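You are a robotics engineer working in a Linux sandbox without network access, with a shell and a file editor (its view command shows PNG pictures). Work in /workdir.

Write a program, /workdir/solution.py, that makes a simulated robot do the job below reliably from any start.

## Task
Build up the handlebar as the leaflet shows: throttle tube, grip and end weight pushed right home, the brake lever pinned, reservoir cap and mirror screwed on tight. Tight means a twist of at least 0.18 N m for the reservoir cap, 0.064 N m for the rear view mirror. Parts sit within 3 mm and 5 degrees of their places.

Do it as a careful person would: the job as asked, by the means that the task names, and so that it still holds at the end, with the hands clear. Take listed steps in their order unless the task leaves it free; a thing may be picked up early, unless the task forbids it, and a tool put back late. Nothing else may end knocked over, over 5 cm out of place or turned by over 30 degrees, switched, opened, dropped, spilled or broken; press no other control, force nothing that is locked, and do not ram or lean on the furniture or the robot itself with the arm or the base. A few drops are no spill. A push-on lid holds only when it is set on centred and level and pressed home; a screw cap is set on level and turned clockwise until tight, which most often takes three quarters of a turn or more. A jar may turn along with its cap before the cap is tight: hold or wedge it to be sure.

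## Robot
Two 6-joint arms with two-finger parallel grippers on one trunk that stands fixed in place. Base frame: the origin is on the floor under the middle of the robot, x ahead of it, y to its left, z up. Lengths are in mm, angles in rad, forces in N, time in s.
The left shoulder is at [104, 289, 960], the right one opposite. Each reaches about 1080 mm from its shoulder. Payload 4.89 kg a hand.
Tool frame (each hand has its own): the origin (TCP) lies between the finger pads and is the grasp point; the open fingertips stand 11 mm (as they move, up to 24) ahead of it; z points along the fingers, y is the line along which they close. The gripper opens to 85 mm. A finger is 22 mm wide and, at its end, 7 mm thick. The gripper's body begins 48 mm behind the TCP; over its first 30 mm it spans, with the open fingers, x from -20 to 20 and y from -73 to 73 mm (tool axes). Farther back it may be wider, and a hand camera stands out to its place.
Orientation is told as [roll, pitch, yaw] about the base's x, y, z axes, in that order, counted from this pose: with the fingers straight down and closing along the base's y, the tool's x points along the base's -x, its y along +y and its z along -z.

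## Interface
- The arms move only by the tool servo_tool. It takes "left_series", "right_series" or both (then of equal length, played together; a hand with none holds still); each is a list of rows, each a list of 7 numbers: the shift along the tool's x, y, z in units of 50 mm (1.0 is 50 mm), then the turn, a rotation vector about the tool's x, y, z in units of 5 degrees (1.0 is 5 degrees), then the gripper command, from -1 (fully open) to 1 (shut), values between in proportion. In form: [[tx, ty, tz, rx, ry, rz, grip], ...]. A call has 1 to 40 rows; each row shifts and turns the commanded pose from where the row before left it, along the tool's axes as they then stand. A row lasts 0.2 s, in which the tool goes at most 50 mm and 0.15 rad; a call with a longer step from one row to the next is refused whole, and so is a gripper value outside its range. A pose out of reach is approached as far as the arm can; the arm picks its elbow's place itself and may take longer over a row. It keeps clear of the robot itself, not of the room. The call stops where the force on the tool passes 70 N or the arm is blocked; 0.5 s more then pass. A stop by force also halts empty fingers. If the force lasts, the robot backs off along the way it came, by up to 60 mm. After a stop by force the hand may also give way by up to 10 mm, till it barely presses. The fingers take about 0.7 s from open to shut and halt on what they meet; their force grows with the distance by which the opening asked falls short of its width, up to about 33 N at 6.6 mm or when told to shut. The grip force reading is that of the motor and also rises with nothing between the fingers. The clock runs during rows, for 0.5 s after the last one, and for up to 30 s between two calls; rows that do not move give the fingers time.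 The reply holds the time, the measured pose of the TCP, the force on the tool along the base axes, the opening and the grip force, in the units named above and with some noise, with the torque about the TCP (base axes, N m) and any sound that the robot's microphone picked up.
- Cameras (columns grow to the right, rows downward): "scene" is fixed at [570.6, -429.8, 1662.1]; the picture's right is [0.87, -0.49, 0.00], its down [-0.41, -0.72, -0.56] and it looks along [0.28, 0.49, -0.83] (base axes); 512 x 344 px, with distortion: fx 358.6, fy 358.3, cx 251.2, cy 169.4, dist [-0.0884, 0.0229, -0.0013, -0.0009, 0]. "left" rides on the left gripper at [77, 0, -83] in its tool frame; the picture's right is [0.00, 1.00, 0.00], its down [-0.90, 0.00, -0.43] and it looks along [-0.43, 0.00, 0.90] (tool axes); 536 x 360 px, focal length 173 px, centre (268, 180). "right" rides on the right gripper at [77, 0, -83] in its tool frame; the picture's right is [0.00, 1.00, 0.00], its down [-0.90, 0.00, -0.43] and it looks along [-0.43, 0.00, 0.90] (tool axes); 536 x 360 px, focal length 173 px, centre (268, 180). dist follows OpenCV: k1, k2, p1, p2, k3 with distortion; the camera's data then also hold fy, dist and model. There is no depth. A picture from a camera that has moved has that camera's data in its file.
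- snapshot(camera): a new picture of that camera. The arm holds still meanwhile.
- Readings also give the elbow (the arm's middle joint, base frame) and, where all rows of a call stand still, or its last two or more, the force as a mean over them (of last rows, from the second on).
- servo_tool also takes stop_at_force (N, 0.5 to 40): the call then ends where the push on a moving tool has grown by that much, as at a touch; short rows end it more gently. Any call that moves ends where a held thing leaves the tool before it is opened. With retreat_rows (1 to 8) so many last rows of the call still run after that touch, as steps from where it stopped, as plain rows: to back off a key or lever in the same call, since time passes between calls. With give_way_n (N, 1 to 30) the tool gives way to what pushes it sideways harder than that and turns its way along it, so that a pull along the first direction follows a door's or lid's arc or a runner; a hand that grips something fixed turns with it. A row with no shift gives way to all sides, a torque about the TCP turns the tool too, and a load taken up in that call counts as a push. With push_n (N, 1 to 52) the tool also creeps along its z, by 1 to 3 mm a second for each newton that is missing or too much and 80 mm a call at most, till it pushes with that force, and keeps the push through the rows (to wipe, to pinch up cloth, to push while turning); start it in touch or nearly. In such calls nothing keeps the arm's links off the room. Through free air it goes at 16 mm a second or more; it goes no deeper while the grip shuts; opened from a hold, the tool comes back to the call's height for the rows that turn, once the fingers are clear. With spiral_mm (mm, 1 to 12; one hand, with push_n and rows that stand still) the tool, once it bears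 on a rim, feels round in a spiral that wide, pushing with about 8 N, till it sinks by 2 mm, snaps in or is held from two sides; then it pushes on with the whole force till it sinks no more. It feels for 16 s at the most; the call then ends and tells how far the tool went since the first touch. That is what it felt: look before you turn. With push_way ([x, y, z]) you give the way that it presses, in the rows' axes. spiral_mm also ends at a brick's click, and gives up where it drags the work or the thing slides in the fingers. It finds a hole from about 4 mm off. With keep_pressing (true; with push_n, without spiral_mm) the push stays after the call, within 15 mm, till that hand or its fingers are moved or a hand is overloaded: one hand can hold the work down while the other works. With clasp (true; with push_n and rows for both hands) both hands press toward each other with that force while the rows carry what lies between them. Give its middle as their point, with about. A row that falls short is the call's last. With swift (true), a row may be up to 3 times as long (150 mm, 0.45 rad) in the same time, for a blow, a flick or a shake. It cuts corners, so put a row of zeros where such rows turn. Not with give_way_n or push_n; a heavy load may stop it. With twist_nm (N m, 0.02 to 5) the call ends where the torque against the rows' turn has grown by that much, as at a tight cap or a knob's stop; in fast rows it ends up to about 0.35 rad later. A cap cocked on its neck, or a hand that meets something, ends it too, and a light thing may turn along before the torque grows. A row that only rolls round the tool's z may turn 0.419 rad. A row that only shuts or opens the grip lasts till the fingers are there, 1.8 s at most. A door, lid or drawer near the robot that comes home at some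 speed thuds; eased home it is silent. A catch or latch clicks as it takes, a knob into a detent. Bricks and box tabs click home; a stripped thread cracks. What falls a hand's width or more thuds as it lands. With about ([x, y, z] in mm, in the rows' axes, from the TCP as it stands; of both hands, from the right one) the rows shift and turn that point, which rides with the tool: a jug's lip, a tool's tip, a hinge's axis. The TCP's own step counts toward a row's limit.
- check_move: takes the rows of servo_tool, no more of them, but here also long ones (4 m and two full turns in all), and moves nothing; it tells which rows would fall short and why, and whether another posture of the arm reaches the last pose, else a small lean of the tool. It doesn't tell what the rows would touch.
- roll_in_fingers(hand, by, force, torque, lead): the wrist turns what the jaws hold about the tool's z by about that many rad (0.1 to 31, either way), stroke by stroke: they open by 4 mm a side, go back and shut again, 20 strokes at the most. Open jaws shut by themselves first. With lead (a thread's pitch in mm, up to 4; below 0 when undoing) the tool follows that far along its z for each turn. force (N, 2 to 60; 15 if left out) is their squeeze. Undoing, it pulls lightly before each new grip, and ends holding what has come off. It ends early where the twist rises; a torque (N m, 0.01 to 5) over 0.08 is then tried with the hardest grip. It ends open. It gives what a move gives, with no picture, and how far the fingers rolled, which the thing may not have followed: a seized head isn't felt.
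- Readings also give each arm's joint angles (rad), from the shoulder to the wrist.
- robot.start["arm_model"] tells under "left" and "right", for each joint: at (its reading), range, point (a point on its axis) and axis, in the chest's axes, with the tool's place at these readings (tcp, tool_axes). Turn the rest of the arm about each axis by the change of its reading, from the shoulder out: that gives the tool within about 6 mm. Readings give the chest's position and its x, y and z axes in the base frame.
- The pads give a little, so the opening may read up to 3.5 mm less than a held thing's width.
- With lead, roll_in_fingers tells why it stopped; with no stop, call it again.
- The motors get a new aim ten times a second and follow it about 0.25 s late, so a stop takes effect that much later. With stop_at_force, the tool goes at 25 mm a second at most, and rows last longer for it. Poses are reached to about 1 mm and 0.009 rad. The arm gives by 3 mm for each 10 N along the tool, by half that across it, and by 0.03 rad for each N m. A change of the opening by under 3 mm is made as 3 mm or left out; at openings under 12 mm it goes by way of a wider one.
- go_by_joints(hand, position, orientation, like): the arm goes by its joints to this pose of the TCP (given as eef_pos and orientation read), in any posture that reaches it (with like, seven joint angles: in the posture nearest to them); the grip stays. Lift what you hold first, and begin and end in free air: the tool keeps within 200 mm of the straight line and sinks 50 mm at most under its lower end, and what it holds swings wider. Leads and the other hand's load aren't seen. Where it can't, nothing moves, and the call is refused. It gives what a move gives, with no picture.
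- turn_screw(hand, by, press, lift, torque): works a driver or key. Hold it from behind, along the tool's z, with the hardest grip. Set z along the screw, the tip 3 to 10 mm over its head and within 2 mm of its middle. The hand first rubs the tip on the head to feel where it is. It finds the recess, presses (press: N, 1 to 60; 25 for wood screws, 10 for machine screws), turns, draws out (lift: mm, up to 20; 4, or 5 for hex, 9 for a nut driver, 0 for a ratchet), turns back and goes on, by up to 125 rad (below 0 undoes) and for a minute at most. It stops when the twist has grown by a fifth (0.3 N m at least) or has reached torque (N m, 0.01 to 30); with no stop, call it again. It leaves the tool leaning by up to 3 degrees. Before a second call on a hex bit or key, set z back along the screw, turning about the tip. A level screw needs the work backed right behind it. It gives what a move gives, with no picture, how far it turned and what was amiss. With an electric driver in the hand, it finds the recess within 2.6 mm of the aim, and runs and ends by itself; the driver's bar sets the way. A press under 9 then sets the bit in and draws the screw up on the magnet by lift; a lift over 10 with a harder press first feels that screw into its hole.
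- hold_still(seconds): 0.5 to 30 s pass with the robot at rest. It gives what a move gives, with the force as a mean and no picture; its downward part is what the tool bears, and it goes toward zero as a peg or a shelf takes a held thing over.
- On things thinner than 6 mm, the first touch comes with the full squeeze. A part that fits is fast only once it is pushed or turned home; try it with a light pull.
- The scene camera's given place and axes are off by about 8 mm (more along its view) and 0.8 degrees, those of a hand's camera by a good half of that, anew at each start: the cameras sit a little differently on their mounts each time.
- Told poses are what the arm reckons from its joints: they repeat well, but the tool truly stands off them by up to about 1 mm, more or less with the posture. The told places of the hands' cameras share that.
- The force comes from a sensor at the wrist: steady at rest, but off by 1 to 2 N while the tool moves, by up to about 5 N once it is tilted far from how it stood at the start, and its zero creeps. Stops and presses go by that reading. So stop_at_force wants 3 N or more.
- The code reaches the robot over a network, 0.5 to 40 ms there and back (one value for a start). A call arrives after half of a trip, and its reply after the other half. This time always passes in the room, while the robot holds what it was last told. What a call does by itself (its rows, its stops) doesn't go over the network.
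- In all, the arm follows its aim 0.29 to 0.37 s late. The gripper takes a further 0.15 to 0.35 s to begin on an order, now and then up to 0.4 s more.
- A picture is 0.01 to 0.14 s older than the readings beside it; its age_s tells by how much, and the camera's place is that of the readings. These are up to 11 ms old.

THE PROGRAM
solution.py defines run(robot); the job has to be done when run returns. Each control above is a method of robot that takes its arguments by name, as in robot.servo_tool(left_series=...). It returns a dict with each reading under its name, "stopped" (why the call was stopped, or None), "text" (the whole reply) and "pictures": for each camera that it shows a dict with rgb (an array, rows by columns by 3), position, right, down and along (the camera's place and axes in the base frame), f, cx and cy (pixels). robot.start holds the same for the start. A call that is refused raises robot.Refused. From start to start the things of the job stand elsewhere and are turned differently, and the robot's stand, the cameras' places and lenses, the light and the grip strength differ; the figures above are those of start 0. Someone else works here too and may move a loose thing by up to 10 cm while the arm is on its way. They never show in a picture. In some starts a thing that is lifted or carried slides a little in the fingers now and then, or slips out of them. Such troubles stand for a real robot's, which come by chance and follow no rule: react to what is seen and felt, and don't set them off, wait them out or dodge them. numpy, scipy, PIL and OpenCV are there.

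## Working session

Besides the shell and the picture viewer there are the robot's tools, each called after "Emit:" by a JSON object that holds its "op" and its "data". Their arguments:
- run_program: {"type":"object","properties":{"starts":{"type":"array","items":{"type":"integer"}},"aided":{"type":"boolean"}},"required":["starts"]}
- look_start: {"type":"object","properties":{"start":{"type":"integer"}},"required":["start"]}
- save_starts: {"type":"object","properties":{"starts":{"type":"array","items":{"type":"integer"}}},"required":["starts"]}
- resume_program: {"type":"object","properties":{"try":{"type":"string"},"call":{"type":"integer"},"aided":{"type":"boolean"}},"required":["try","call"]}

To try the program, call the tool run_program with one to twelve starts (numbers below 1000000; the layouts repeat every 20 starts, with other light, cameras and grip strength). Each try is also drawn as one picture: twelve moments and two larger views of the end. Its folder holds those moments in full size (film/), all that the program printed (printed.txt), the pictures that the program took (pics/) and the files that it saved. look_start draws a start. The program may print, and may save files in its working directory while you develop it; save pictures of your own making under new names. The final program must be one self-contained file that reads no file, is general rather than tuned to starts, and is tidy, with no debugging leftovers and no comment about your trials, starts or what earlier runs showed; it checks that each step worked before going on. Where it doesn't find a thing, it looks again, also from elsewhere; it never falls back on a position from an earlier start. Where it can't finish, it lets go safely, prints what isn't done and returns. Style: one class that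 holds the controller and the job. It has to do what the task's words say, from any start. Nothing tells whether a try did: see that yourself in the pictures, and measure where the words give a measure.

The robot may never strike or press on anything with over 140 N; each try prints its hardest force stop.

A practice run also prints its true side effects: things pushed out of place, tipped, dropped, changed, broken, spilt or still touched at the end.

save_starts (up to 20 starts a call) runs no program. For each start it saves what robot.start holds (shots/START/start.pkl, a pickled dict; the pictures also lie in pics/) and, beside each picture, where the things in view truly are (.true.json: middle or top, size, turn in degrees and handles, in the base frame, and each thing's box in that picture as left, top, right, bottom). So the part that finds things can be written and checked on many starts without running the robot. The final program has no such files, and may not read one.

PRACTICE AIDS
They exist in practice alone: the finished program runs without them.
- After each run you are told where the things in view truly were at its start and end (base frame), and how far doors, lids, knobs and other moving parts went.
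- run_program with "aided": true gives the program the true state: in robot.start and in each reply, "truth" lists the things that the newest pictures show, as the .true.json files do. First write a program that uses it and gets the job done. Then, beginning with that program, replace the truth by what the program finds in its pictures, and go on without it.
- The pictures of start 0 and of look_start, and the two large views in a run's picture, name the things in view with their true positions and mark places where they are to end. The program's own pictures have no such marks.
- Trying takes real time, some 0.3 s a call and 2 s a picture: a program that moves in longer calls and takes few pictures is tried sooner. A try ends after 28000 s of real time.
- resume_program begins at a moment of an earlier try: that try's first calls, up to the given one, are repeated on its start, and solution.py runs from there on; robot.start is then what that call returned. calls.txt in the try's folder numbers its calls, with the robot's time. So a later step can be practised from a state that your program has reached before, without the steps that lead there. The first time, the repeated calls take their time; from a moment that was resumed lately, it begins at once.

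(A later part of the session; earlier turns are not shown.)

```bash
cd /workdir && cat src/b_shapes.py src/e_vision.py
```

```text
# The robot. A hand's solids are given in its tool frame.
HANDS = ("left", "right")
OTHER = {"left": "right", "right": "left"}
SIDE = {"left": 1, "right": -1}
DOWN = frame((0, 0, 0), -Z, -X)
UPPER_ARM, FOREARM, ARM_OFFSET, KNUCKLE, WRIST, ARM_RADIUS = 425, 392, 134, 100, 242, 60
CAMERA = frame((77, 0, -83), (-0.4308, 0, 0.9024), Y)


def fingertip(opening):
    """How far the fingertips stand ahead of the TCP."""
    return np.sqrt(57.15 ** 2 - (opening / 2 - 5.2) ** 2) - 33.15


@lru_cache(maxsize=None)
def hand_shape(opening):
    gap, tip = opening / 2, fingertip(opening)
    crank = np.radians(39.2 - 46 * opening / 85)
    elbow = (30.6 + 31.7 * np.cos(crank), -84 + 31.7 * np.sin(crank))

    def link(side, half, radius, *joints):
        return rounded([np.array([0, side * y, z]) for y, z in joints], radius, X, (-half, half), "black")

    pieces = []
    for side in (-1, 1):
        pieces += [block((-11, 11), (side * gap, side * (gap + 7.5)), (tip - 38, tip), "black"),
                   block((-7, 7), (side * (gap + 4), side * (gap + 11)), (tip - 42, tip - 5), "black"),
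                   link(side, 13.5, 6, (gap + 7.7, tip - 44.5), (gap + 25.7, tip - 51)),
                   link(side, 19.5, 6, (13.2, -78), (gap + 7.7, tip - 44.5)),
                   link(side, 13.5, 7, (gap + 25.7, tip - 51), elbow, (30.6, -84))]
    palm = solid([*product((-19, 19), (-20, 20), (-49,)), *product((-26, 26), (-42, 42), (-78, -104))], "black")
    return pieces + [palm, rod(Z * -102, Z * -200, 39, count=12), block((-58, -30), (-19, 19), (-118, -80)),
                     block((36, 96), (-15, 15), (-116, -81))]


@lru_cache(maxsize=None)
def hand_points(opening):
    return fill(hand_shape(opening), 7, depth=4)


# The jig has its origin on the board under the bar, which points to -y; the board has it in the middle of its top.
# A part has its origin at its leading end, and its z points back along the way that it goes on.
BAR = Z * 80
PIVOT = np.array([40, 50.3, 80])
RESERVOIR = np.array([43.8, 110.2, 0])
BOSS = np.array([0, 74, 0])
LEVER_LINE = [np.array([x, y, 0]) for x, y in ((6.5, -10), (12.4, -23.4), (21.6, -59.5), (20, -109.6), (26, -143.2))]
SHAPES = {
    "board": [block((-165, 165), (-360, 360), (-14, 0), "wood")],
    "holders": [rod((125, -110, 0), (125, -110, 21), 7.3, "brown", 12), rod((125, 290, 0), (125, 290, 27.5), 13.5, "brown", 12),
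                block((-128, -102), (-120, -106), (0, 7), "brown"), block((-128, -102), (-79, -73), (0, 17), "brown"),
                *(block((-116, -74), (y - 3, y + 3), (0, 23), "brown") for y in (187, 264)),
                *(block((-113, -77), (y - 3, y + 3), (0, 22), "brown") for y in (-298, -217)),
                *(block((82, 132), (y - 3, y + 3), (0, 11.5), "brown") for y in (-267, -177))],
    "bench": [block((-215, 700), (-1000, 1000), (-100, -14))],
    "leaflet": [solid([*product((-96, 96), (-210, 210), (0,)), (0, -210, 265), (0, 210, 265)], "white")],
    "jig": [rounded([np.array([x, y, 0]) for x in (-40, 70) for y in (-32, 162)], 8.2, Z, (0.7, 9.1), "blue"),
            block((-16.3, 16.3), (136.5, 165.5), (9, 96), "blue"),
            rod(BAR + Y * -117.8, BAR + Y * 167, 11, "steel"),
            rod(BAR + Y * 11, BAR + Y * 42.7, 21, "black"),
            block((-6.4, 6.4), (19.5, 33.7), (100, 106), "red"),
            block((-25, -19), (20.5, 33), (74.5, 84), "yellow"),
            rod(BAR + Y * 63, BAR + Y * 85, 16.5, "black"),
            rod(BOSS + Z * 90, BOSS + Z * 113, 9, "black"),
            block((25.6, 53), (23.8, 62), (71, 75.3), "black"),
            block((25.8, 53), (37.2, 62.4), (84.6, 89.4), "black"),
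            block((10, 44), (63, 83), (72, 88), "black"),
            rod((40, 62, 80), (40, 128, 80), 11.2, "black"),
            rod(RESERVOIR + Z * 88, RESERVOIR + Z * 116.2, 21.2, "white")],
    "tube": [turned("white", (5.5, 13), (125, 13)), turned("white", (0, 17), (5.5, 17))],
    "grip": [turned("black", (4, 17.5), (118.3, 17.5)), turned("black", (0, 21.3), (4, 21.3))],
    "weight": [turned("red", (34, 14.8), (56, 14.8), (60, 12)), turned("steel", (0.5, 7.2), (2.5, 8.5), (34, 8.5))],
    "lever": [*(rounded(ends, 5.65, Z, (-4.1, 4.1), "steel") for ends in zip(LEVER_LINE, LEVER_LINE[1:])),
              block((-11, 11), (-11, 11), (-4.1, 4.1), "steel"), capsule(LEVER_LINE[-1], LEVER_LINE[-1], 8.5, "steel")],
    "pin": [turned("yellow", (20, 6.5), (32, 6.5)), turned("yellow", (0, 3), (20, 3))],
    "diaphragm": [turned("black", (9, 19.7), (11.6, 19.7)), turned("black", (0, 15), (2, 17), (9, 17))],
    "plate": [turned("yellow", (8, 18.8), (11.2, 18.8)), turned("yellow", (0, 12), (8, 12))],
    "cap": [turned("black", (0.5, 23.5), (2.5, 25), (16.5, 25), (17.6, 24))],
    "mirror": [rounded([np.array([0, y, z]) for y in (-19, 29) for z in (128.6, 137)], 23.8, X, (-7.8, 7.8), "black"),
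               turned("black", (30, 4), (85, 4)), rod((0, 0, 85), (0, 4, 106), 4, "black"),
               turned("steel", (0, 4.5), (11, 4.5)), turned("steel", (11, 7), (30, 7))],
}

# Colours as logarithms against the board's wood: red over green, blue over green, and the range of green.
COLOURS = {"wood": (0, 0, -0.7, 0.3), "bench": (-0.38, 0.15, -0.9, 0.2), "blue": (-0.36, 0.5, -1.5, -0.05),
           "steel": (-0.15, 0.29, -0.6, 0.8), "black": (-0.11, 0.27, -3, -0.6), "white": (-0.12, 0.2, -0.3, 0.9),
           "red": (0.95, 0.12, -1.9, -0.2), "yellow": (0, -0.72, -0.9, 0.65), "brown": (0.2, -0.27, -2.4, -0.3)}


def colour_maps(rgb, wood):
    """How well each pixel fits each colour, from 0 to 1, given how the board's wood looks in this picture."""
    seen = np.log(rgb + np.float32(20))
    misfits = {}
    for name, (red, blue, darkest, brightest) in COLOURS.items():
        green = np.clip(np.arange(256), wood[1] * np.exp(darkest), wood[1] * np.exp(brightest))
        shades = np.minimum(green[:, None] * wood / wood[1] * np.exp([red, 0, blue]), 255)
        off = seen - np.log(shades + 20).astype(np.float32)[rgb[..., 1].astype(int)]
        spread = np.hypot((0.06, 0.09), np.multiply((red, blue), 0.17)).astype(np.float32)
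        misfits[name] = np.sum(((off[..., ::2] - off[..., 1:2]) / spread) ** 2, -1) + (off[..., 1] / 0.2) ** 2
    least = np.minimum(np.min(list(misfits.values()), 0), 12)
    return {name: 1 / (1 + np.maximum(misfit - least, 0) ** 2 / 9) for name, misfit in misfits.items()}

    # ---- Pictures

    def snap(self, hand):
        """A view: the hand camera's picture, with the arms as they stand."""
        rgb = self.robot.snapshot(camera=hand)["pictures"][hand]["rgb"].astype(np.float32)
        tools = {side: self.tool(side) for side in HANDS}
        arms = [(tools[hand], hand_shape(round(self.width(hand)))[:-3])]
        arms += self.arm(OTHER[hand], tools[OTHER[hand]], self.width(OTHER[hand]))
        return SimpleNamespace(rgb=rgb, camera=hand, tools=tools, arms=arms, pose=tools[hand], middle=np.zeros(3),
                               hand=None, maps=None)

    def eye(self, view):
        return view.pose @ self.mounts[view.camera].pose

    def project(self, view, points):
        """The pixels of points, their depths, and which of them lie in the picture."""
        local = carry(inverse(self.eye(view)), points)
        depth = np.maximum(local[..., 2], 1)
        centre = np.array([self.lens["cx"], self.lens["cy"]]) - 0.5
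        pixels = local[..., :2] / depth[..., None] * self.lens["f"] + centre
        return pixels, depth, (depth > 15) & (np.abs(pixels - centre) < centre - 4).all(-1)

    def scenery(self, view, ignore=()):
        return view.arms + [(self.where(thing, view), SHAPES[name]) for name, thing in self.things.items()
                            if name not in ignore]

    def colours(self, view):
        """A view's colour maps, for which the board in it tells the exposure and the colour cast."""
        if view.maps is None:
            spots = carry(self.things["board"].pose, np.mgrid[-150:151:12, -348:349:12, :1].reshape(3, -1).T)
            pixels, _, shown = self.project(view, spots)
            shown &= ~hidden(self.eye(view)[:3, 3], spots, self.scenery(view))
            if shown.sum() > 30:
                self.wood[view.camera] = np.median(sample(view.rgb, pixels[shown]), 0)
            view.maps = colour_maps(view.rgb, self.wood[view.camera])
        return view.maps

    # ---- Fitting shapes to pictures

    def outline(self, thing, view):
        """The visible points of a thing's outline, their outward normals and their colours."""
        pose, eye = self.where(thing, view), self.eye(view)[:3, 3]
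        shape = squashed_grip(self.width(thing.hand)) if thing.name == "grip" and thing.hand else SHAPES[thing.name]
        pieces = [piece for piece in shape if piece.colour]
        rims = [silhouette(piece, carry(inverse(pose), eye), 0.012) for piece in pieces]
        points = carry(pose, np.vstack([rim[0] for rim in rims]))
        normals = np.vstack([rim[1] for rim in rims]) @ pose[:3, :3].T
        colours = np.repeat([piece.colour for piece in pieces], [len(rim[0]) for rim in rims])
        _, depth, shown = self.project(view, points)
        beside = points + normals * depth[:, None] * 0.008
        scenery = self.scenery(view, [thing.name]) + [(pose, shape)]
        shown[shown] = ~hidden(eye, beside[shown], scenery, colours[shown])
        return points[shown], normals[shown], colours[shown]

    def edges(self, view, points, normals, colours, span):
        """Seeks the edges across outline points, up to span pixels off.

        Gives their offsets in pixels, how plain they are from 0 to 1, and the pixels that a millimetre makes.
        """
        pixels, depth, _ = self.project(view, points)
        across = (normals @ self.eye(view)[:3, :3])[:, :2]
        scale = self.lens["f"] / depth / np.linalg.norm(across, axis=1)
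        across /= np.linalg.norm(across, axis=1)[:, None]
        offsets = np.arange(-span - 3, span + 3.1, 0.5)
        lines = pixels[:, None] + across[:, None] * offsets[:, None]
        beside = across[:, None, ::-1] * (0.8, -0.8)
        profile = np.mean([sample(view.rgb, lines + beside * side) for side in (-1, 0, 1)], 0)
        match = np.zeros(lines.shape[:2])
        for colour in set(colours):
            match[colours == colour] = sample(self.colours(view)[colour], lines[colours == colour])
        match = gaussian_filter1d(match, 1.5, 1)
        steep = np.linalg.norm(gaussian_filter1d(np.log(profile + 20), 1.5, 1, order=1), axis=2)
        peak = (steep[:, 6:-6] >= steep[:, 5:-7]) & (steep[:, 6:-6] >= steep[:, 7:-5])
        plain = peak * np.minimum(steep[:, 6:-6] / 0.05, 1) * (0.1 + 0.9 * match[:, 2:-10]) * (1 - 0.7 * match[:, 10:-2])
        best = (plain * steep[:, 6:-6] ** 0.25 * np.exp(-0.5 * (offsets[6:-6] / span) ** 2)).argmax(1)
        rows = np.arange(len(points))
        window = profile[rows[:, None], best[:, None] + np.arange(2, 11)]
        rise = np.maximum(np.diff(np.einsum("nsc,nc->ns", window, window[:, -1] - window[:, 0])), 0) ** 2
        fine = rise @ np.arange(-1.75, 2, 0.5) / (rise.sum(1) + 1e-9)
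        return offsets[best + 6] + fine, plain[rows, best], scale

    def fit(self, views, loose, spans=(6, 4, 2, 2)):
        """Moves things, camera mounts and views till the outlines lie on the pictures' edges.

        loose lists them, each with how far it is likely to be off: three shifts and three turns, along the axes
        of its hand if it rides on one. Each thing gets a score for each view, from 0 to 1, and the count of its
        outline's points in that view.
        """
        slot = {id(item): slice(6 * index, 6 * index + 6) for index, (item, _) in enumerate(loose)}
        stiffness = 1 / np.concatenate([slack for _, slack in loose]) ** 2
        moved = np.zeros(len(stiffness))
        things = [item for item, _ in loose if hasattr(item, "name")]
        for span in spans:
            slopes, offsets, weights = [np.zeros((0, len(moved)))], [[]], [[]]
            for thing in things:
                thing.scores, thing.counts = np.zeros((2, len(views)))
            for (index, view), thing in product(enumerate(views), things):
                points, normals, colours = self.outline(thing, view)
                if not len(points):
                    continue
                offset, plain, scale = self.edges(view, points, normals, colours, span)
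                thing.scores[index], thing.counts[index] = np.mean(plain * np.exp(-offset ** 2 / 2)), len(points)
                slope = np.zeros((len(points), len(moved)))
                for item, sign in ((thing, 1), (self.mounts[view.camera], -1), (view, -1)):
                    if id(item) in slot:
                        axes = view.tools[item.hand][:3, :3] if item.hand else np.eye(3)
                        levers = np.cross(points - carry(self.where(item, view), item.middle), normals)
                        slope[:, slot[id(item)]] = np.hstack([normals @ axes, np.radians(levers @ axes)]) * sign
                slopes.append(slope * scale[:, None])
                offsets.append(offset)
                weights.append(plain)
            slopes, offsets, weights = np.vstack(slopes), np.concatenate(offsets), np.concatenate(weights)
            step = np.zeros(len(moved))
            for tolerance in np.geomspace(span, span / 4, 5):
                weighted = slopes.T * weights / (1 + ((offsets - slopes @ step) / tolerance) ** 2)
                step = np.linalg.solve(weighted @ slopes + np.diag(stiffness), weighted @ offsets - stiffness * moved)
            moved += step
            for item, _ in loose:
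                change = step[slot[id(item)]]
                item.pose = shift(change[:3]) @ twist(change[3:], carry(item.pose, item.middle)) @ item.pose

    @staticmethod
    def score(thing):
        return (thing.scores @ thing.counts) / (thing.counts.sum() + 10)

    def viewpoint(self, hand, points, toward, gap=170, side=None):
        """Takes a view of points from gap mm off, as near to the direction toward as reach, room and sight allow."""
        target, obstacles = points.mean(0), self.obstacles(hand)
        blinds = [(pose, shape) for pose, shape in obstacles
                  if min(distance(piece, carry(inverse(pose), target)) for piece in shape) > 0]
        side = self.tool(hand)[:3, 0] if side is None else side
        ways = [unit(toward), Z, *(way for lean in np.radians((20, 35, 50, 65, 75))
                                   for way in ring(Z * np.cos(lean), Z, np.sin(lean), 12))]
        rolls = {roll: twist(Z * roll) @ twist(Y * 8) @ shift(-CAMERA[:3, 3]) for roll in range(-180, 180, 30)}
        choices = []
        for way in ways:
            cost = angle(way, toward) + 150 * hidden(target + way * gap, points, blinds).mean()
            for far in (1, 1.4):
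                eye = frame(target + way * gap * far, -way, side + 1e-3)
                choices += [(cost + 60 * far + abs(roll) / 4, eye @ tool) for roll, tool in rolls.items()]
        tools = (tool for _, tool in sorted(choices, key=lambda choice: choice[0]) if tool[2, 2] < -0.15
                 and self.spare(hand, [tool]) > 10 and self.clearance(hand, [tool], self.width(hand), obstacles) >= 25)
        for tool in islice(tools, 6):
            way = self.route(hand, tool)
            if way:
                self.go(hand, tool, way)
                return self.snap(hand)
        raise RuntimeError(f"the {hand} hand finds no place to look from")

    # ---- Finding things

    def sight_map(self, view, scenery, colour=None):
        """For every second pixel of a view, how far it sees."""
        rows, columns = np.mgrid[:view.rgb.shape[0]:2, :view.rgb.shape[1]:2] + 0.5
        ways = np.stack([columns - self.lens["cx"], rows - self.lens["cy"], np.full(rows.shape, self.lens["f"])], -1)
        eye = self.eye(view)
        ways = (ways / np.linalg.norm(ways, axis=-1, keepdims=True)).reshape(-1, 3) @ eye[:3, :3].T
        return cv2.erode(sight(eye[:3, 3], ways, scenery, colour).reshape(rows.shape).astype(np.float32), None)

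    def gather(self, points, layers):
        """The sum of what some views' maps show at points, and the number of the views that see them."""
        total, count = np.zeros((2, *points.shape[:-1]))
        for view, image, sights in layers:
            pixels, _, shown = self.project(view, points)
            shown &= sample(sights, pixels / 2) > np.linalg.norm(points - self.eye(view)[:3, 3], axis=-1) - 10
            total += shown * sample(image, pixels)
            count += shown
        return total, count

    def find_board(self, views):
        """The pose where an oblong of the board's size stands out most in red against what lies round it."""
        layers = [(view, np.log((view.rgb[..., 0] + 20) / (view.rgb[..., 1] + 20)), self.sight_map(view, view.arms))
                  for view in views]
        grid = np.mgrid[-700:701:10, -900:901:10, :1].transpose(1, 2, 3, 0)[:, :, 0]
        found = []
        for height, yaw in product(range(660, 870, 15), range(-45, 46, 5)):
            plane = shift(750, 0, height) @ twist(Z * yaw)
            inner, outer = (cv2.boxFilter(np.dstack(self.gather(carry(plane, grid), layers)), -1, size, normalize=False)
                            for size in ((71, 33), (79, 41)))
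            rim = outer - inner
            level = outer[..., 0] / (outer[..., 1] + 1)
            contrast = (inner[..., 0] - level * inner[..., 1]) / np.sqrt(inner[..., 1] + rim[..., 1] + 500)
            found.append((contrast.max(), plane @ shift(grid.reshape(-1, 3)[contrast.argmax()])))
        return max(found, key=lambda entry_: entry_[0])[1]

    def search(self, name, views, centre, extent, spacing):
        """Guesses at how a thing rests within extent of centre, by the colours in some views."""
        board = self.things["board"].pose
        anchor, marks = landmarks(name)
        rests = [shift(Z * (level - lowest(name, turn))) @ turn for turn, level, _, _ in RESTS[name]]
        x, y, _ = carry(inverse(board), centre)
        low = np.array([max(x - extent[0], BENCH_EDGE), y - extent[1], BENCH + 1])
        high = np.array([x + extent[0], y + extent[1], max(carry(rest, cloud(name))[:, 2].max() for rest in rests) + 10])
        grid = np.stack(np.meshgrid(*map(np.arange, low, high, [spacing] * 3), indexing="ij"), -1)
        volumes = {}
        for colour in marks:
            layers = [(view, self.colours(view)[colour], self.sight_map(view, self.scenery(view, [name]), colour))
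                      for view in views]
            total, seen = self.gather(carry(board, grid), layers)
            volumes[colour] = (total + 0.1) / (seen + 0.5)

        def evidence(points, colour):
            cells = np.moveaxis(((points - low) / spacing + 0.5).astype(int), -1, 0)
            return volumes[colour].flat[np.ravel_multi_index(cells, grid.shape[:3], mode="clip")]

        guesses = []
        for rest, (_, _, yaws, slack) in zip(rests, RESTS[name]):
            spots = grid[:, :, 0].reshape(-1, 3) * (1, 1, 0) + Z * carry(rest, anchor)[2]
            spots = spots[np.argsort(-evidence(spots, SHAPES[name][0].colour))[:800]]
            poses = [twist(Z * yaw) @ shift(-carry(rest, anchor)) @ rest for yaw in np.arange(yaws) * 360 / yaws]
            chances = np.array([sum(evidence(spots[:, None] + carry(pose, rows[:, :3]), colour) @ rows[:, 3]
                                    for colour, rows in marks.items()) for pose in poses])
            for _ in range(3):
                yaw, spot = np.unravel_index(chances.argmax(), chances.shape)
                guesses.append((chances.max(), placed(name, board @ shift(spots[spot]) @ poses[yaw], slack)))
                alike = np.cos((np.arange(yaws) - yaw) * 2 * np.pi / yaws) > 0.7
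                chances[np.ix_(alike, np.linalg.norm(spots - spots[spot], axis=1) < 20)] = 0
        best = max(chance for chance, _ in guesses)
        return [thing for chance, thing in guesses if chance > max(0.6 * best, 0.1)]

    def settle(self, guesses, views, span, least=FOUND):
        """Takes the guess at a thing's pose that best fits some views, and tells whether any is good enough."""
        def merit(thing):
            return self.score(thing) + 0.06 * (thing.slack == FLAT)

        for spans, keep in (((span, 3), 4), ((2, 2), 1)):
            for thing in guesses:
                self.fit(views, [(thing, thing.slack)], spans)
            guesses = sorted(guesses, key=merit, reverse=True)[:keep]
        if guesses and self.score(guesses[0]) >= least:
            self.things[guesses[0].name] = guesses[0]
            return True
        return False
```

```bash
cd /workdir && cat src/f_plan.py; echo ------; cat dev/tail.py; echo -----; cat res.py lg.sh ed.py; ls; ls runs 2>/dev/null | tail -5
```

```text
    # ---- Choosing hands and grasps

    def stations(self, name, hand, grasp, pose, away, tilt=None):
        """Ways to stand at a part, the cheapest first: the tool at the part, backed off, and with the part moved away.

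        tilt is the lean from the vertical that the tool must have, if it must have one.
        """
        found = []
        for turn in turns(name, pose):
            tool = turn @ grasp
            off = abs(angle(tool[:3, 2], -Z) - (tilt or 0))
            if off < (75 if tilt is None else 5):
                tools = [tool, tool @ shift(Z * -STANDOFF), shift(away) @ tool]
                if self.spare(hand, tools[::2]) > 0:
                    cost = 0.6 * off + abs(self.posture(hand, tool)[1]) / 12 + 2 * max(25 - self.spare(hand, tools), 0)
                    found.append((cost, tools))
        return sorted(found, key=lambda station: station[0])

    def roomiest(self, name, hand, stations, least=0.6):
        """Of some stations, the cheapest that leaves the arm the least gap, where little room counts as a cost."""
        part, best = PARTS[name], (np.inf, None)
        ground = [(self.things[floor].pose, SHAPES[floor]) for floor in ("board", "bench")]
        others = self.obstacles(hand, (name, "board", "bench", OTHER[hand]))
        for cost, (tool, backed, away) in stations:
            if cost >= best[0]:
                break
            legs = [([tool, *self.line(hand, tool, backed, 12)], part.opening),
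                    ([tool, *self.line(hand, tool, away, 25)], part.width)]
            below = min(self.clearance(hand, poses[:1], opening, ground) for poses, opening in legs)
            if below > least:
                gap = min(self.clearance(hand, poses, opening, others) for poses, opening in legs)
                cost += 8 * max(5 - gap, 0) + 2 * max(3 - below, 0)
                if gap > least and cost < best[0]:
                    best = (cost, tool)
        return best

    def plan(self, name, stops, more_grasps=()):
        """The hand and the grasp that best serve a part at each of some stops, and the tool's pose at the first."""
        choices, best = [], (np.inf, None)
        for hand, (cost, grasp) in product(HANDS, [*PARTS[name].grasps, *more_grasps]):
            stations = [self.stations(name, hand, grasp, *stop) for stop in stops]
            if all(stations):
                choices.append((cost + sum(found[0][0] for found in stations), cost, hand, grasp, stations))
        for least, cost, hand, grasp, stations in sorted(choices, key=lambda choice: choice[0]):
            if least >= best[0]:
                break
            tools = []
            for found in stations:
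                more, tool = self.roomiest(name, hand, found) if cost < best[0] else (np.inf, None)
                cost += more
                tools.append(tool)
            if cost < best[0]:
                best = (cost, SimpleNamespace(hand=hand, grasp=grasp, tool=tools[0]))
        return best[1]

    def home(self, name):
        return self.things["jig"].pose @ PARTS[name].home

    def home_stop(self, name):
        part, jig = PARTS[name], self.things["jig"].pose
        away = jig[:3, :3] @ part.ready - self.home(name)[:3, 2] * part.short
        return self.home(name) @ shift(Z * part.short), away, 70 if name == "grip" else None

    def resting_places(self, name):
        """Free places on the board from which a part can be taken to the jig, its holder first."""
        board, holder = self.things["board"].pose, PARTS[name].holder
        spots = sorted((board @ shift(-115, y, 0) for y in range(-160, 260, 30)), key=lambda spot: abs(spot[1, 3]))
        rests = {"pin": [LYING, twist(Z * 180) @ LYING], "mirror": [], "tube": [], "grip": [], "weight": []}.get(name, [UPRIGHT])
        places = [(spot @ shift(Z * -lowest(name, rest)) @ rest, 25, "") for spot in spots for rest in rests]
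        for pose, room, own in [(board @ holder, 0, "holders")] + places if holder is not None else places:
            points, others = carry(pose, cloud(name)), self.obstacles("left", (name, own, "board", "bench", "right"))
            free = all(distance(piece, carry(inverse(at), points)).min() > room for at, shape in others for piece in shape)
            if free and self.plan(name, [(pose, LIFT), self.home_stop(name)]):
                yield pose
------

import pickle, time, base64, zlib, traceback
np.set_printoptions(precision=1, suppress=True, linewidth=200)
NAMES={'throttle tube':'tube','rubber grip':'grip','bar end weight':'weight','brake lever':'lever','pivot pin':'pin','rubber diaphragm':'diaphragm','diaphragm plate':'plate','reservoir cap':'cap','rear view mirror':'mirror','handlebar leaflet':'leaflet','handlebar':'jig'}
class Spy:
    def __init__(s, robot): s.r = robot; s.start = robot.start; s.Refused = robot.Refused; s.n = 0; s.truth = {}
    def __getattr__(s, k):
        def f(**a):
            o = getattr(s.r, k)(**a); s.n += 1; s.last = o
            if k == 'snapshot':
                for t in o.get('truth') or []:
                    if t['name'] in NAMES: s.truth[NAMES[t['name']]] = (s.n, t)
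            else: s.moved = s.n
            return o
        return f
LOG = open('log.txt', 'w')
def log(*a): LOG.write(' '.join(str(x) for x in a) + '\n'); LOG.flush()
def mid(name, pose):
    P = np.vstack([p.points for p in SHAPES[name]]); return carry(pose, (P.min(0) + P.max(0)) / 2)
class Dev(Handlebar):
    cur = None; nv = 0
    def state(s):
        return dict(things={k: dict(vars(t)) for k, t in s.things.items()}, mounts={k: m.pose for k, m in s.mounts.items()}, wood=s.wood, opening=dict(s.opening),
                    extra={k: v for k, v in vars(s).items() if k in ('tight', 'done')})
    def restore(s, d):
        s.things = {k: SimpleNamespace(**t) for k, t in d['things'].items()}; s.wood = d['wood']; s.opening = d['opening']; s.done = set(list(PARTS)[:list(PARTS).index(FROM)]); vars(s).update(d.get('extra', {}))
        for k, p in d['mounts'].items(): s.mounts[k].pose = p
    def snap(s, hand):
        v = super().snap(hand); s.nv += 1
        pickle.dump(dict(rgb=v.rgb.astype(np.uint8), camera=hand, state=s.state(), cur=s.cur, reply={**{k: x for k, x in s.reply.items() if k not in ('pictures', 'text', 'arm_model')}, 'truth': s.robot.last.get('truth')}), open(f'v{s.nv:03d}.pkl', 'wb'))
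        return v
    def follow(s, hand, poses, **k):
        r = super().follow(hand, poses, **k); t = s.reply.get('text', '')
        if (r and 'by as much as was asked' not in r and 'grew by the amount' not in r) or 'reach' in t or 'sound' in t or 'short' in t or 'leant' in t: log(f'[{s.robot.n}] STOP', hand, r, '|', [l for l in t.split('\n') if 'leant' in l or 'reach' in l or 'sound' in l or 'short' in l])
        e = (s.tool(hand) - poses[-1])[:3, 3]
        if not r and np.linalg.norm(e) > 3 and 'stop_at_force' not in k: log(f'[{s.robot.n}] MISS', hand, e, len(poses), repr(t[:900]))
        return r
    def note(s, tag):
        t = s.things.get(s.cur); o = f"[{s.robot.n} v{s.nv} {s.reply['time_s']:.0f}s] {s.cur} {tag}"
        if t is not None and 'jig' in s.things:
            off, askew = s.offset(s.cur)
            o += f" off {off} {askew:.1f}" if np.linalg.norm(off) < 170 and (t.hand or s.depth_left(s.cur) is not None) else f" at {mid(s.cur, s.where(t)) - s.things['board'].pose[:3, 3]} tilt {angle(s.where(t)[:3, 2], Z):.0f}"
            if hasattr(t, 'scores'): o += ' s' + ','.join(f'{x:.2f}/{c:.0f}'[1:] for x, c in zip(t.scores, t.counts))
            if t.hand: o += f" {t.hand[0]} w{s.width(t.hand)} F{s.force(t.hand)}"
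            n, tr = s.robot.truth.get(s.cur, (-1, None))
            if n > s.robot.moved: o += f" ERR {mid(s.cur, s.where(t)) - tr['centre']} tilt {tr['tilt']}"
        log(o)
    def build(s, name):
        s.cur = name; pickle.dump((s.robot.moved, s.state()), open(f'state_{name}.pkl', 'wb')); t = time.process_time()
        try: return super().build(name)
        finally: log(f'== {name} cpu {time.process_time() - t:.0f}')
def wrap(k):
    f = getattr(Handlebar, k)
    def g(s, *a, **kw):
        try: r = f(s, *a, **kw)
        except RuntimeError as e: s.note(f'{k} FAILED {e}'); raise
        s.note(k + (f' {r}' if isinstance(r, (bool, np.bool_)) else '')); return r
    setattr(Dev, k, g)
for k in 'locate confirm take check_hold line_up push feed move_over let_go scan ease_grip seat_lever start_grip press screw_cap screw_mirror recover nudge'.split():
    if hasattr(Handlebar, k): wrap(k)
STATE = None
FROM = None
def run(robot):
    h = Dev(Spy(robot)); h.robot.moved = 0
    try:
        if STATE is None: h.run()
        else:
            h.restore(pickle.loads(zlib.decompress(base64.b64decode(STATE)))); h.survey = lambda: None
            build = h.build; skip = list(PARTS)[:list(PARTS).index(FROM)]
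            h.build = lambda name: skip.remove(name) if name in skip else build(name)
            h.run()
    except Exception: log(traceback.format_exc()); print('CRASH', traceback.format_exc()[-300:])
-----
# res.py run_dir part : dev solution that resumes at a part's start
import sys,pickle,zlib,base64,subprocess,os
subprocess.run(['./mk.sh','dev/tail.py']); d=sys.argv[1]
n,st=pickle.load(open(f'runs/{d}/state_{sys.argv[2]}.pkl','rb'))
s=open('solution.py').read().replace("STATE = None","STATE = %r"%base64.b64encode(zlib.compress(pickle.dumps(st))).decode()).replace("FROM = None","FROM = %r"%sys.argv[2])
s=s.replace("lens = robot.start[\"pictures\"][\"left\"]","lens = dict(f=172.8,cx=268,cy=180)").replace('robot.start["arm_model"][hand]["point"][0]','(60,SIDE[hand]*420,0)')
open('solution.py','w').write(s); print('own call',n); os.system(f"wc -l runs/{d}/calls.txt")
#!/bin/bash
# lg.sh run [grep]
cd /workdir; for d in runs/$1*; do echo "# $d"; grep -v '^  \|scan True\|confirm at\|^Traceback' $d/log.txt | grep -E "${2:-.}" | sed -E 's/ +/ /g; s/\[ /[/g; s/\. / /g; s/\.\]/]/g' | cut -c1-${3:-170}; done
def sub(p,a,b):
    p=p if '/' in p else [f for f in __import__('glob').glob('src/'+p+'_*.py')][0]
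    s=open(p).read(); assert s.count(a)==1,(p,s.count(a),a); open(p,'w').write(s.replace(a,b))
def between(p,a,b,new):
    p=p if '/' in p else [f for f in __import__('glob').glob('src/'+p+'_*.py')][0]
    s=open(p).read(); i=s.index(a); j=s.index(b,i) if b else len(s); open(p,'w').write(s[:i]+new+s[j:])
c0.py
c1.py
cal9.pkl
dev
ed.py
lg.sh
lib.py
log.txt
m0.py
mk.sh
o1.py
o2.py
off.py
par.sh
pics
res.py
runs
sheet.py
shots
show.py
solution.py
src
start0
t1.py
t10.py
t11.py
t12.py
t13.py
t14.py
t15.py
t16.py
t17.py
t18.py
t19.py
t2.py
t20.py
t21.py
t22.py
t3.py
t4.py
t5.py
t6.py
t7.py
t8.py
t9.py
tab.py
v
035_start9
036_start9
037_start9
038_start9
039_start9
```

```bash
cd /workdir && ./lg.sh 039 . 190 | head -70; cat t19.py t22.py t20.py; cat off.py
```

```text
# runs/039_start9
[4 v2 337s] lever locate at [107.3 -235.8 16.2] tilt 0 s.70/159,.64/155 ERR [0.5 -1 -0.1] tilt 0
[12 v5 353s] lever take at [107.1 -235.9 16.5] tilt 0 s.70/160,.65/153,.79/169,.82/169,.79/166 r w10.8 F[-0.1 1.1 1.2]
[14 v6 355s] lever check_hold at [107.3 -235.5 54.3] tilt 2 s.77/112 r w10.8 F[-0.2 0.8 0 ] ERR [0.5 -0.8 -1 ] tilt 0
[18 v8 362s] lever check_hold off [1.5 -30.3 12.4] 1.1 s.59/114,.53/57 r w10.8 F[0.2 1.1 0.1] ERR [0.3 -0.6 0.7] tilt 1
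[19 v8 364s] lever line_up off [1.8 -29.6 11.6] 0.3 s.59/114,.53/57 r w10.8 F[0.2 1.1 0.1]
[20 v8 366s] lever push True off [2.3 -29.3 -0.2] 0.2 s.59/114,.53/57 r w10.8 F[-0.1 0.6 1.5]
[21 v8 370s] lever push True off [2.6 -5.2 -0.1] 0.2 s.59/114,.53/57 r w10.8 F[0.2 1.7 1.2]
[22 v8 372s] lever seat_lever False off [3.5 -30 -0.2] 0.1 s.59/114,.53/57 r w10.8 F[-0.1 1.6 0.2]
[26 v10 376s] lever check_hold off [1.8 -29.8 11.5] 0.6 s.59/113,.42/59 r w10.8 F[0 1.4 0.1] ERR [0.4 -1.2 0.5] tilt 0
[27 v10 379s] lever line_up off [2 -30 12] 0.3 s.59/113,.42/59 r w10.8 F[0.2 1.3 0.3]
[28 v10 381s] lever push True off [1.9 -29.8 0.1] 0.3 s.59/113,.42/59 r w10.8 F[0 1.1 0.7]
[29 v10 385s] lever push True off [2.1 -2.7 0 ] 0.3 s.59/113,.42/59 r w10.8 F[0.4 1.6 1.8]
[30 v10 387s] lever seat_lever False off [3.7 -30 0.1] 0.3 s.59/113,.42/59 r w10.8 F[0.1 1.2 0.2]
[34 v12 391s] lever check_hold off [1.9 -30 11.8] 0.8 s.58/113,.50/59 r w10.8 F[0.3 1.1 0 ] ERR [0.4 -0.6 1.8] tilt 1
[35 v12 393s] lever line_up off [1.8 -30.1 12 ] 0.1 s.58/113,.50/59 r w10.8 F[-0.2 1.1 0.2]
[36 v12 396s] lever push True off [2 -29.9 0.1] 0.4 s.58/113,.50/59 r w10.8 F[0.3 0.8 0.6]
[37 v12 400s] lever push True off [2.5 0.5 0.4] 0.3 s.58/113,.50/59 r w10.8 F[-0.3 -0.3 0.9]
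[38 v12 402s] lever push True off [-0.4 0.4 0.4] 0.3 s.58/113,.50/59 r w10.8 F[1.5 1.2 1 ]
[38 v12 402s] lever seat_lever True off [-0.4 0.4 0.4] 0.3 s.58/113,.50/59 r w10.8 F[1.5 1.2 1 ]
[40 v12 405s] lever let_go off [-0.4 0.4 0.4] 0.3 s.58/113,.50/59
[45 v14 416s] lever locate off [2.9 0.4 -1.5] 4.3 s.61/136,.64/135 ERR [1.5 -0.7 -0 ] tilt 2
[49 v15 426s] lever confirm off [0.4 0 0.8] 3.8 s.61/128,.62/139,.59/102 ERR [0.5 -0.8 0.9] tilt 2
[51 v16 429s] lever confirm off [0.2 -0 0.7] 3.2 s.60/129,.61/142,.60/103,.59/90 ERR [0.3 -0.8 0.9] tilt 2
[53 v17 430s] lever confirm off [0.1 -0.1 0.8] 3.3 s.60/129,.62/139,.59/102,.60/90,.50/95 ERR [0.4 -0.8 0.9] tilt 2
[54 v17 432s] lever take off [1.7 0.5 0.9] 4.6 s.60/129,.62/139,.59/102,.60/90,.50/95 l w11.3 F[-0.2 0.4 1.1]
[56 v18 434s] lever check_hold off [2.8 -29.8 -0.7] 4.1 s.35/92 l w11.3 F[-0.8 0.7 0.8] ERR [-0.1 0.3 0.2] tilt 2
[60 v20 443s] lever check_hold off [1 -29.3 12.6] 0.8 s.32/131,.51/80 l w11.3 F[-0.1 -0.1 0 ] ERR [0.3 0.8 0.9] tilt 2
[61 v20 446s] lever line_up off [2 -29.9 12.5] 0.2 s.32/131,.51/80 l w11.3 F[-0.2 0.2 0.4]
[62 v20 448s] lever push True off [2.3 -29.8 -2.2] 0.2 s.32/131,.51/80 l w10.8 F[-0.3 0 1.9]
[63 v20 453s] lever push True off [1.9 0.9 -1.2] 0.1 s.32/131,.51/80 l w10.8 F[-0.8 -0.8 1.6]
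[64 v20 454s] lever push True off [-1 1 -1.2] 0.3 s.32/131,.51/80 l w11.3 F[0.5 -0.4 1.2]
[64 v20 454s] lever seat_lever True off [-1 1 -1.2] 0.3 s.32/131,.51/80 l w11.3 F[0.5 -0.4 1.2]
[66 v20 458s] lever let_go off [-1 1 -1.2] 0.3 s.32/131,.51/80
[71 v22 470s] lever locate off [3.9 1.8 -3.2] 3.9 s.59/131,.64/125 ERR [1.3 0.9 -0.4] tilt 2
[75 v23 479s] lever confirm off [0.4 0.6 0.2] 2.0 s.57/137,.59/138,.53/117 ERR [-0.2 -0.1 1 ] tilt 2
[77 v24 482s] lever confirm off [0.2 -0 0.5] 2.3 s.58/138,.60/140,.51/116,.63/132 ERR [-0.2 -0.7 1.1] tilt 2
[79 v25 484s] lever confirm off [0.1 -0 0.6] 2.3 s.57/138,.60/138,.50/118,.63/134,.57/131 ERR [-0.2 -0.6 1.1] tilt 2
[80 v25 486s] lever take off [1.8 0.5 0.7] 4.1 s.57/138,.60/138,.50/118,.63/134,.57/131 l w11.3 F[-0.7 -1.6 1.4]
[82 v26 487s] lever check_hold off [3.2 -29.3 0.6] 3.8 s.47/124 l w10.8 F[-0.5 0.6 0.4] ERR [-0.2 -0.1 0.5] tilt 2
[86 v28 495s] lever check_hold off [3.4 -30.7 9.6] 1.0 s.36/145,.54/74 l w10.8 F[0 -0.1 0 ] ERR [0 -0.5 0.1] tilt 1
[87 v28 498s] lever line_up off [1.5 -29.6 11.9] 0.1 s.36/145,.54/74 l w10.8 F[-0.3 0.2 0 ]
[88 v28 501s] lever push True off [1.4 -29.7 -1.4] 0.2 s.36/145,.54/74 l w10.8 F[-0.1 0 2.1]
[89 v28 505s] lever push True off [0.8 -0.3 -1.7] 0.1 s.36/145,.54/74 l w10.8 F[-0.1 -1 0.2]
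[90 v28 507s] lever push True off [-0.1 -0.2 -1.6] 0.1 s.36/145,.54/74 l w10.8 F[0.1 -0.3 0.4]
[90 v28 507s] lever seat_lever True off [-0.1 -0.2 -1.6] 0.1 s.36/145,.54/74 l w10.8 F[0.1 -0.3 0.4]
[92 v28 510s] lever let_go off [-0.1 -0.2 -1.6] 0.1 s.36/145,.54/74
[97 v30 522s] lever locate off [2.1 0.2 -0.7] 4.2 s.59/137,.61/143 ERR [1.1 0.2 0.1] tilt 2
[98] MISS right [1.5 -2.8 -1.3] 14 "time_s: 525.7\nleft_eef_pos: [500.5, 479.3, 1100.0]\nleft_orientation: [0.003, 0.0, 0.0]\nleft_contact_force: [0.3, 0.0, 0.1]\nleft_mean force: [0.22, 0.1
[101 v31 531s] lever confirm off [0.3 -0 0.6] 2.7 s.58/138,.61/138,.65/101 ERR [0.3 0.1 0.6] tilt 2
[103 v32 534s] lever confirm off [0.1 -0.1 0.2] 1.8 s.58/140,.61/138,.64/101,.53/91 ERR [0.1 0.1 0.5] tilt 2
[105 v33 535s] lever confirm off [0 -0.1 0.8] 3.0 s.57/138,.61/138,.64/103,.51/97,.45/88 ERR [0 0 0.9] tilt 2
[106 v33 537s] lever take off [1.5 0.4 0.9] 4.5 s.57/138,.61/138,.64/103,.51/97,.45/88 l w10.8 F[-0.3 0.1 1.8]
[108 v34 539s] lever check_hold FAILED the lever is not in the left hand off [2.3 -30.2 -0.5] 3.9 s.26/95 l w10.8 F[-0.3 0.9 0.7] ERR [-0.6 -1.1 0.7] tilt 3
[109 v34 541s] lever recover FAILED the lever cannot be set in as it lies in the fingers off [2.3 -30.2 -0.5] 3.9 s.26/95 l w10.8 F[-0.7 0.5 0.9]
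== lever cpu 28
RuntimeError: the lever is not in the left hand
During handling of the above exception, another exception occurred:
RuntimeError: the lever cannot be set in as it lies in the fingers
exec(open('off.py').read())
def load(run,i,n=9):
    h=Handlebar(Fake(n)); d=pickle.load(open(f'runs/{run}/v{i:03d}.pkl','rb')); st=d['state']
    h.things={k:SimpleNamespace(**t) for k,t in st['things'].items()}; h.wood=st['wood']; h.opening=st['opening']; vars(h).update(st.get('extra',{}))
    for k,p in st['mounts'].items(): h.mounts[k].pose=p
    return h,mkview(h,f'runs/{run}/v{i:03d}.pkl')
def V(h,run,i): return mkview(h,f'runs/{run}/v{i:03d}.pkl')
exec(open('t19.py').read())
def refine(name,make,p0,sets,sig=1.5,rounds=5):
    """sets: (h, thing, views, loose extras)"""
    p=np.array(p0,float)
    def support(shape,idx,n): return np.array([ (shape[i].points@m).max() for i,m in zip(idx,n)])
    for it in range(rounds):
        SHAPES[name]=make(p); A=[];b=[];W=[]; K=len(sets)
        for k,(h,t,vs,slack) in enumerate(sets):
            h.fit(vs,[(t,slack)],(3,2))
            for v in vs:
                P,N,C=h.outline(t,v)
                if not len(P): continue
                o,pl,sc=h.edges(v,P,N,C,3); Wp=h.where(t,v); L=carry(inverse(Wp),P); n=N@Wp[:3,:3]
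                idx=np.array([abs(distance(q,L))+abs((q.points@n.T).max(0)-(L*n).sum(1))+(C!=q.colour)*9 for q in SHAPES[name]]).argmin(0)
                s0=support(SHAPES[name],idx,n); J=np.stack([(support(make(p+e*.1),idx,n)-s0)/.1 for e in np.eye(len(p))],1)
                E=np.zeros((len(P),6*K)); E[:,6*k:6*k+6]=np.c_[n,np.radians(np.cross(L-t.middle,n))]
                A.append(np.c_[J,E]*sc[:,None]); b.append(o); W.append(pl)
        A=np.vstack(A);b=np.concatenate(b);W=np.concatenate(W); x=np.zeros(A.shape[1]); st=np.r_[np.ones(len(p))/np.array(sig)**2,np.ones(6*K)*.3]
        for _ in range(6):
            w=W/(1+((b-A@x)/.5)**2); x=np.linalg.solve(A.T*w@A+np.diag(st),A.T*w@b)
        p+=x[:len(p)]; print(it,np.median(abs(b[W>.3])).round(2),p.round(1).tolist(),flush=True)
    SHAPES[name]=make(p); return p
exec(open('t22.py').read())
def make(p):
    Ln=[np.array([x,y,0]) for x,y in ((p[0],-10),(p[1],p[2]),(p[3],p[4]),(p[5],p[6]),(p[7],p[8]))]
    return [*(rounded(e,p[9],Z,(-p[10],p[10]),'steel') for e in zip(Ln,Ln[1:])),block((-p[11],p[11]),(-p[12],p[12]),(-p[10],p[10]),'steel'),capsule(Ln[-1],Ln[-1],p[13],'steel')]
sets=[]
for R,ids in (('038_start9',(1,2,3,4,5)),('038_start9',(15,16,17,18,19)),('035_start9',(31,32,33,34,35))):
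    h,v=load(R,ids[-1]); sets.append((h,h.things['lever'],[V(h,R,i) for i in ids],ASKEW))
refine('lever',make,[6,12.5,-23,22.3,-60,20,-108,26,-143,5.4,4,11,11,8.3],sets)
for h,t,vs,_ in sets: E=inverse(h.things['board'].pose)@t.pose; print(E[:3,3],turn_of(E),t.scores)
h,t,vs,_=sets[0]
tile([draw(h,v,[t],4,carry(h.where(t),(13,-60,0)),(130,200),span=3) for v in vs[:4]],4)
import os; os.environ['OMP_NUM_THREADS']='1'; os.environ['OPENBLAS_NUM_THREADS']='1'
import glob,pickle,time,json,sys
open('lib.py','w').write(''.join(open(f).read() for f in sorted(glob.glob('src/[a-y]_*.py'))))
exec(compile(open('lib.py').read(),'lib.py','exec'))
np.set_printoptions(precision=2,suppress=True,linewidth=170)
Y0={2:-130,7:-130,11:-130,18:-130,19:-130,1:-80,16:-80,0:70,17:170}
class Fake:
    """kinematics only"""
    class Refused(Exception): pass
    def __init__(s,n):
        s.start=pickle.load(open(f'shots/{n%20}/start.pkl','rb')); s.r={k:v for k,v in s.start.items() if k!='pictures'}; s.calls=0; s.rows=0
    def servo_tool(s,**k):
        for h in HANDS:
            rows=k.get(h+'_series')
            if not rows: continue
            T=shift(s.r[h+'_eef_pos']); T[:3,:3]=Rotation.from_euler('xyz',s.r[h+'_orientation']).as_matrix(); T=T@DOWN
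            for r in rows:
                assert np.linalg.norm(r[:3])<=1.0001 and np.linalg.norm(r[3:6])*5<=(24 if np.linalg.norm(r[3:5])<1e-6 else 8.59),r
                T=T@shift(np.array(r[:3])*50)@twist(np.array(r[3:6])*5); s.r[h+'_grip_width']=(1-r[6])/2*85; s.rows+=1
            s.r[h+'_eef_pos']=T[:3,3]; s.r[h+'_orientation']=Rotation.from_matrix((T@inverse(DOWN))[:3,:3]).as_euler('xyz')
        s.calls+=1; return dict(s.r)
    def snapshot(s,camera): return {'pictures':{camera:{'rgb':s.rgb}}}
def mkview(h,path):
    d=pickle.load(open(path,'rb')); h.reply.update(d['reply']); h.robot.rgb=d['rgb']; v=Handlebar.snap(h,d['camera']); v.d=d; return v
def thing(name,pose,hand=None): return SimpleNamespace(name=name,pose=pose,middle=cloud(name).mean(0),hand=hand)
def tile(ims, cols, out='v/a.png'):
    H = max(i.shape[0] for i in ims); W = max(i.shape[1] for i in ims)
    ims = [np.pad(i, ((0, H - i.shape[0]), (0, W - i.shape[1]), (0, 0))) for i in ims]
    while len(ims) % cols: ims.append(np.zeros_like(ims[0]))
    cv2.imwrite(out, np.vstack([np.hstack(ims[i:i + cols]) for i in range(0, len(ims), cols)]))
def draw(h,v,things,sc=2,at=None,size=(160,120),gain=.7,span=2):
    im=cv2.resize(np.clip(255*(v.rgb[:,:,::-1]/255)**gain,0,255).astype(np.uint8),None,fx=sc,fy=sc,interpolation=cv2.INTER_CUBIC)
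    for t in things:
        P,N,C=h.outline(t,v)
        if not len(P): continue
        o,pl,_=h.edges(v,P,N,C,span); u=h.project(v,P)[0]
        for a,b,c in zip(u,o,pl):
            x,y=((a+.5)*sc-.5).round().astype(int); col=(255,0,255) if c<.25 else (0,255,0) if abs(b)<.6 else (0,0,255) if b>0 else (255,160,0)
            im[y:y+1+(sc>3),x:x+1+(sc>3)]=col
    if at is not None:
        u=h.project(v,np.array(at,float))[0]; w,hh=size; x=int(np.clip(u[0]-w/2,0,536-w)); y=int(np.clip(u[1]-hh/2,0,360-hh)); im=im[y*sc:(y+hh)*sc,x*sc:(x+w)*sc]
    return im
NAMES={'throttle tube':'tube','rubber grip':'grip','bar end weight':'weight','brake lever':'lever','pivot pin':'pin','rubber diaphragm':'diaphragm','diaphragm plate':'plate','reservoir cap':'cap','rear view mirror':'mirror','handlebar leaflet':'leaflet','handlebar':'jig','handlebar board':'board'}
def truths(views):
    T={}
    for v in views:
        for t in v.d['reply'].get('truth') or []:
            if t['name'] in NAMES: T[NAMES[t['name']]]=t
    return T
def centre(t,pose=None):
    P=np.vstack([p.points for p in SHAPES[t.name]]); return carry(t.pose if pose is None else pose,(P.min(0)+P.max(0))/2)
def residuals(h,t,v,R,span=2):
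    P,N,C=h.outline(t,v)
    if not len(P): return
    o,pl,sc=h.edges(v,P,N,C,span); W=h.where(t,v); L=carry(inverse(W),P); n=N@W[:3,:3]
    k=np.array([abs(distance(p,L))+(C!=p.colour)*9 for p in SHAPES[t.name]]).argmin(0)
    for i in set(k): 
        m=(k==i)&(pl>.3); R.setdefault((t.name,i),[]).append(np.c_[o,sc,n,L][m])
def regress(R,round_=ROUND):
    for key in sorted(R):
        D=np.vstack(R[key]); o,sc,n=D[:,0],D[:,1],D[:,2:5]
        if len(o)<20: continue
        if key[0] in round_: A=np.c_[np.hypot(n[:,0],n[:,1]),np.maximum(-n[:,2],0)*-1,np.maximum(n[:,2],0)]; lab='r,z0,z1'
        else: A=np.stack([np.minimum(n,0),np.maximum(n,0)],-1).reshape(-1,6); lab='x0,x1,y0,y1,z0,z1'
        A=A*sc[:,None]; x=np.zeros(A.shape[1])
        for _ in range(8):
            w=1/(1+((o-A@x)/.4)**2); x=np.linalg.solve(A.T*w@A+np.eye(len(x))*3,A.T*w@o)
        p=SHAPES[key[0]][key[1]]; print(key,len(o),np.c_[p.points.min(0),p.points.max(0)].ravel().round(1).tolist(),lab,x.round(1),'mad',np.median(abs(o)).round(2),np.median(abs(o-A@x)).round(2))
```

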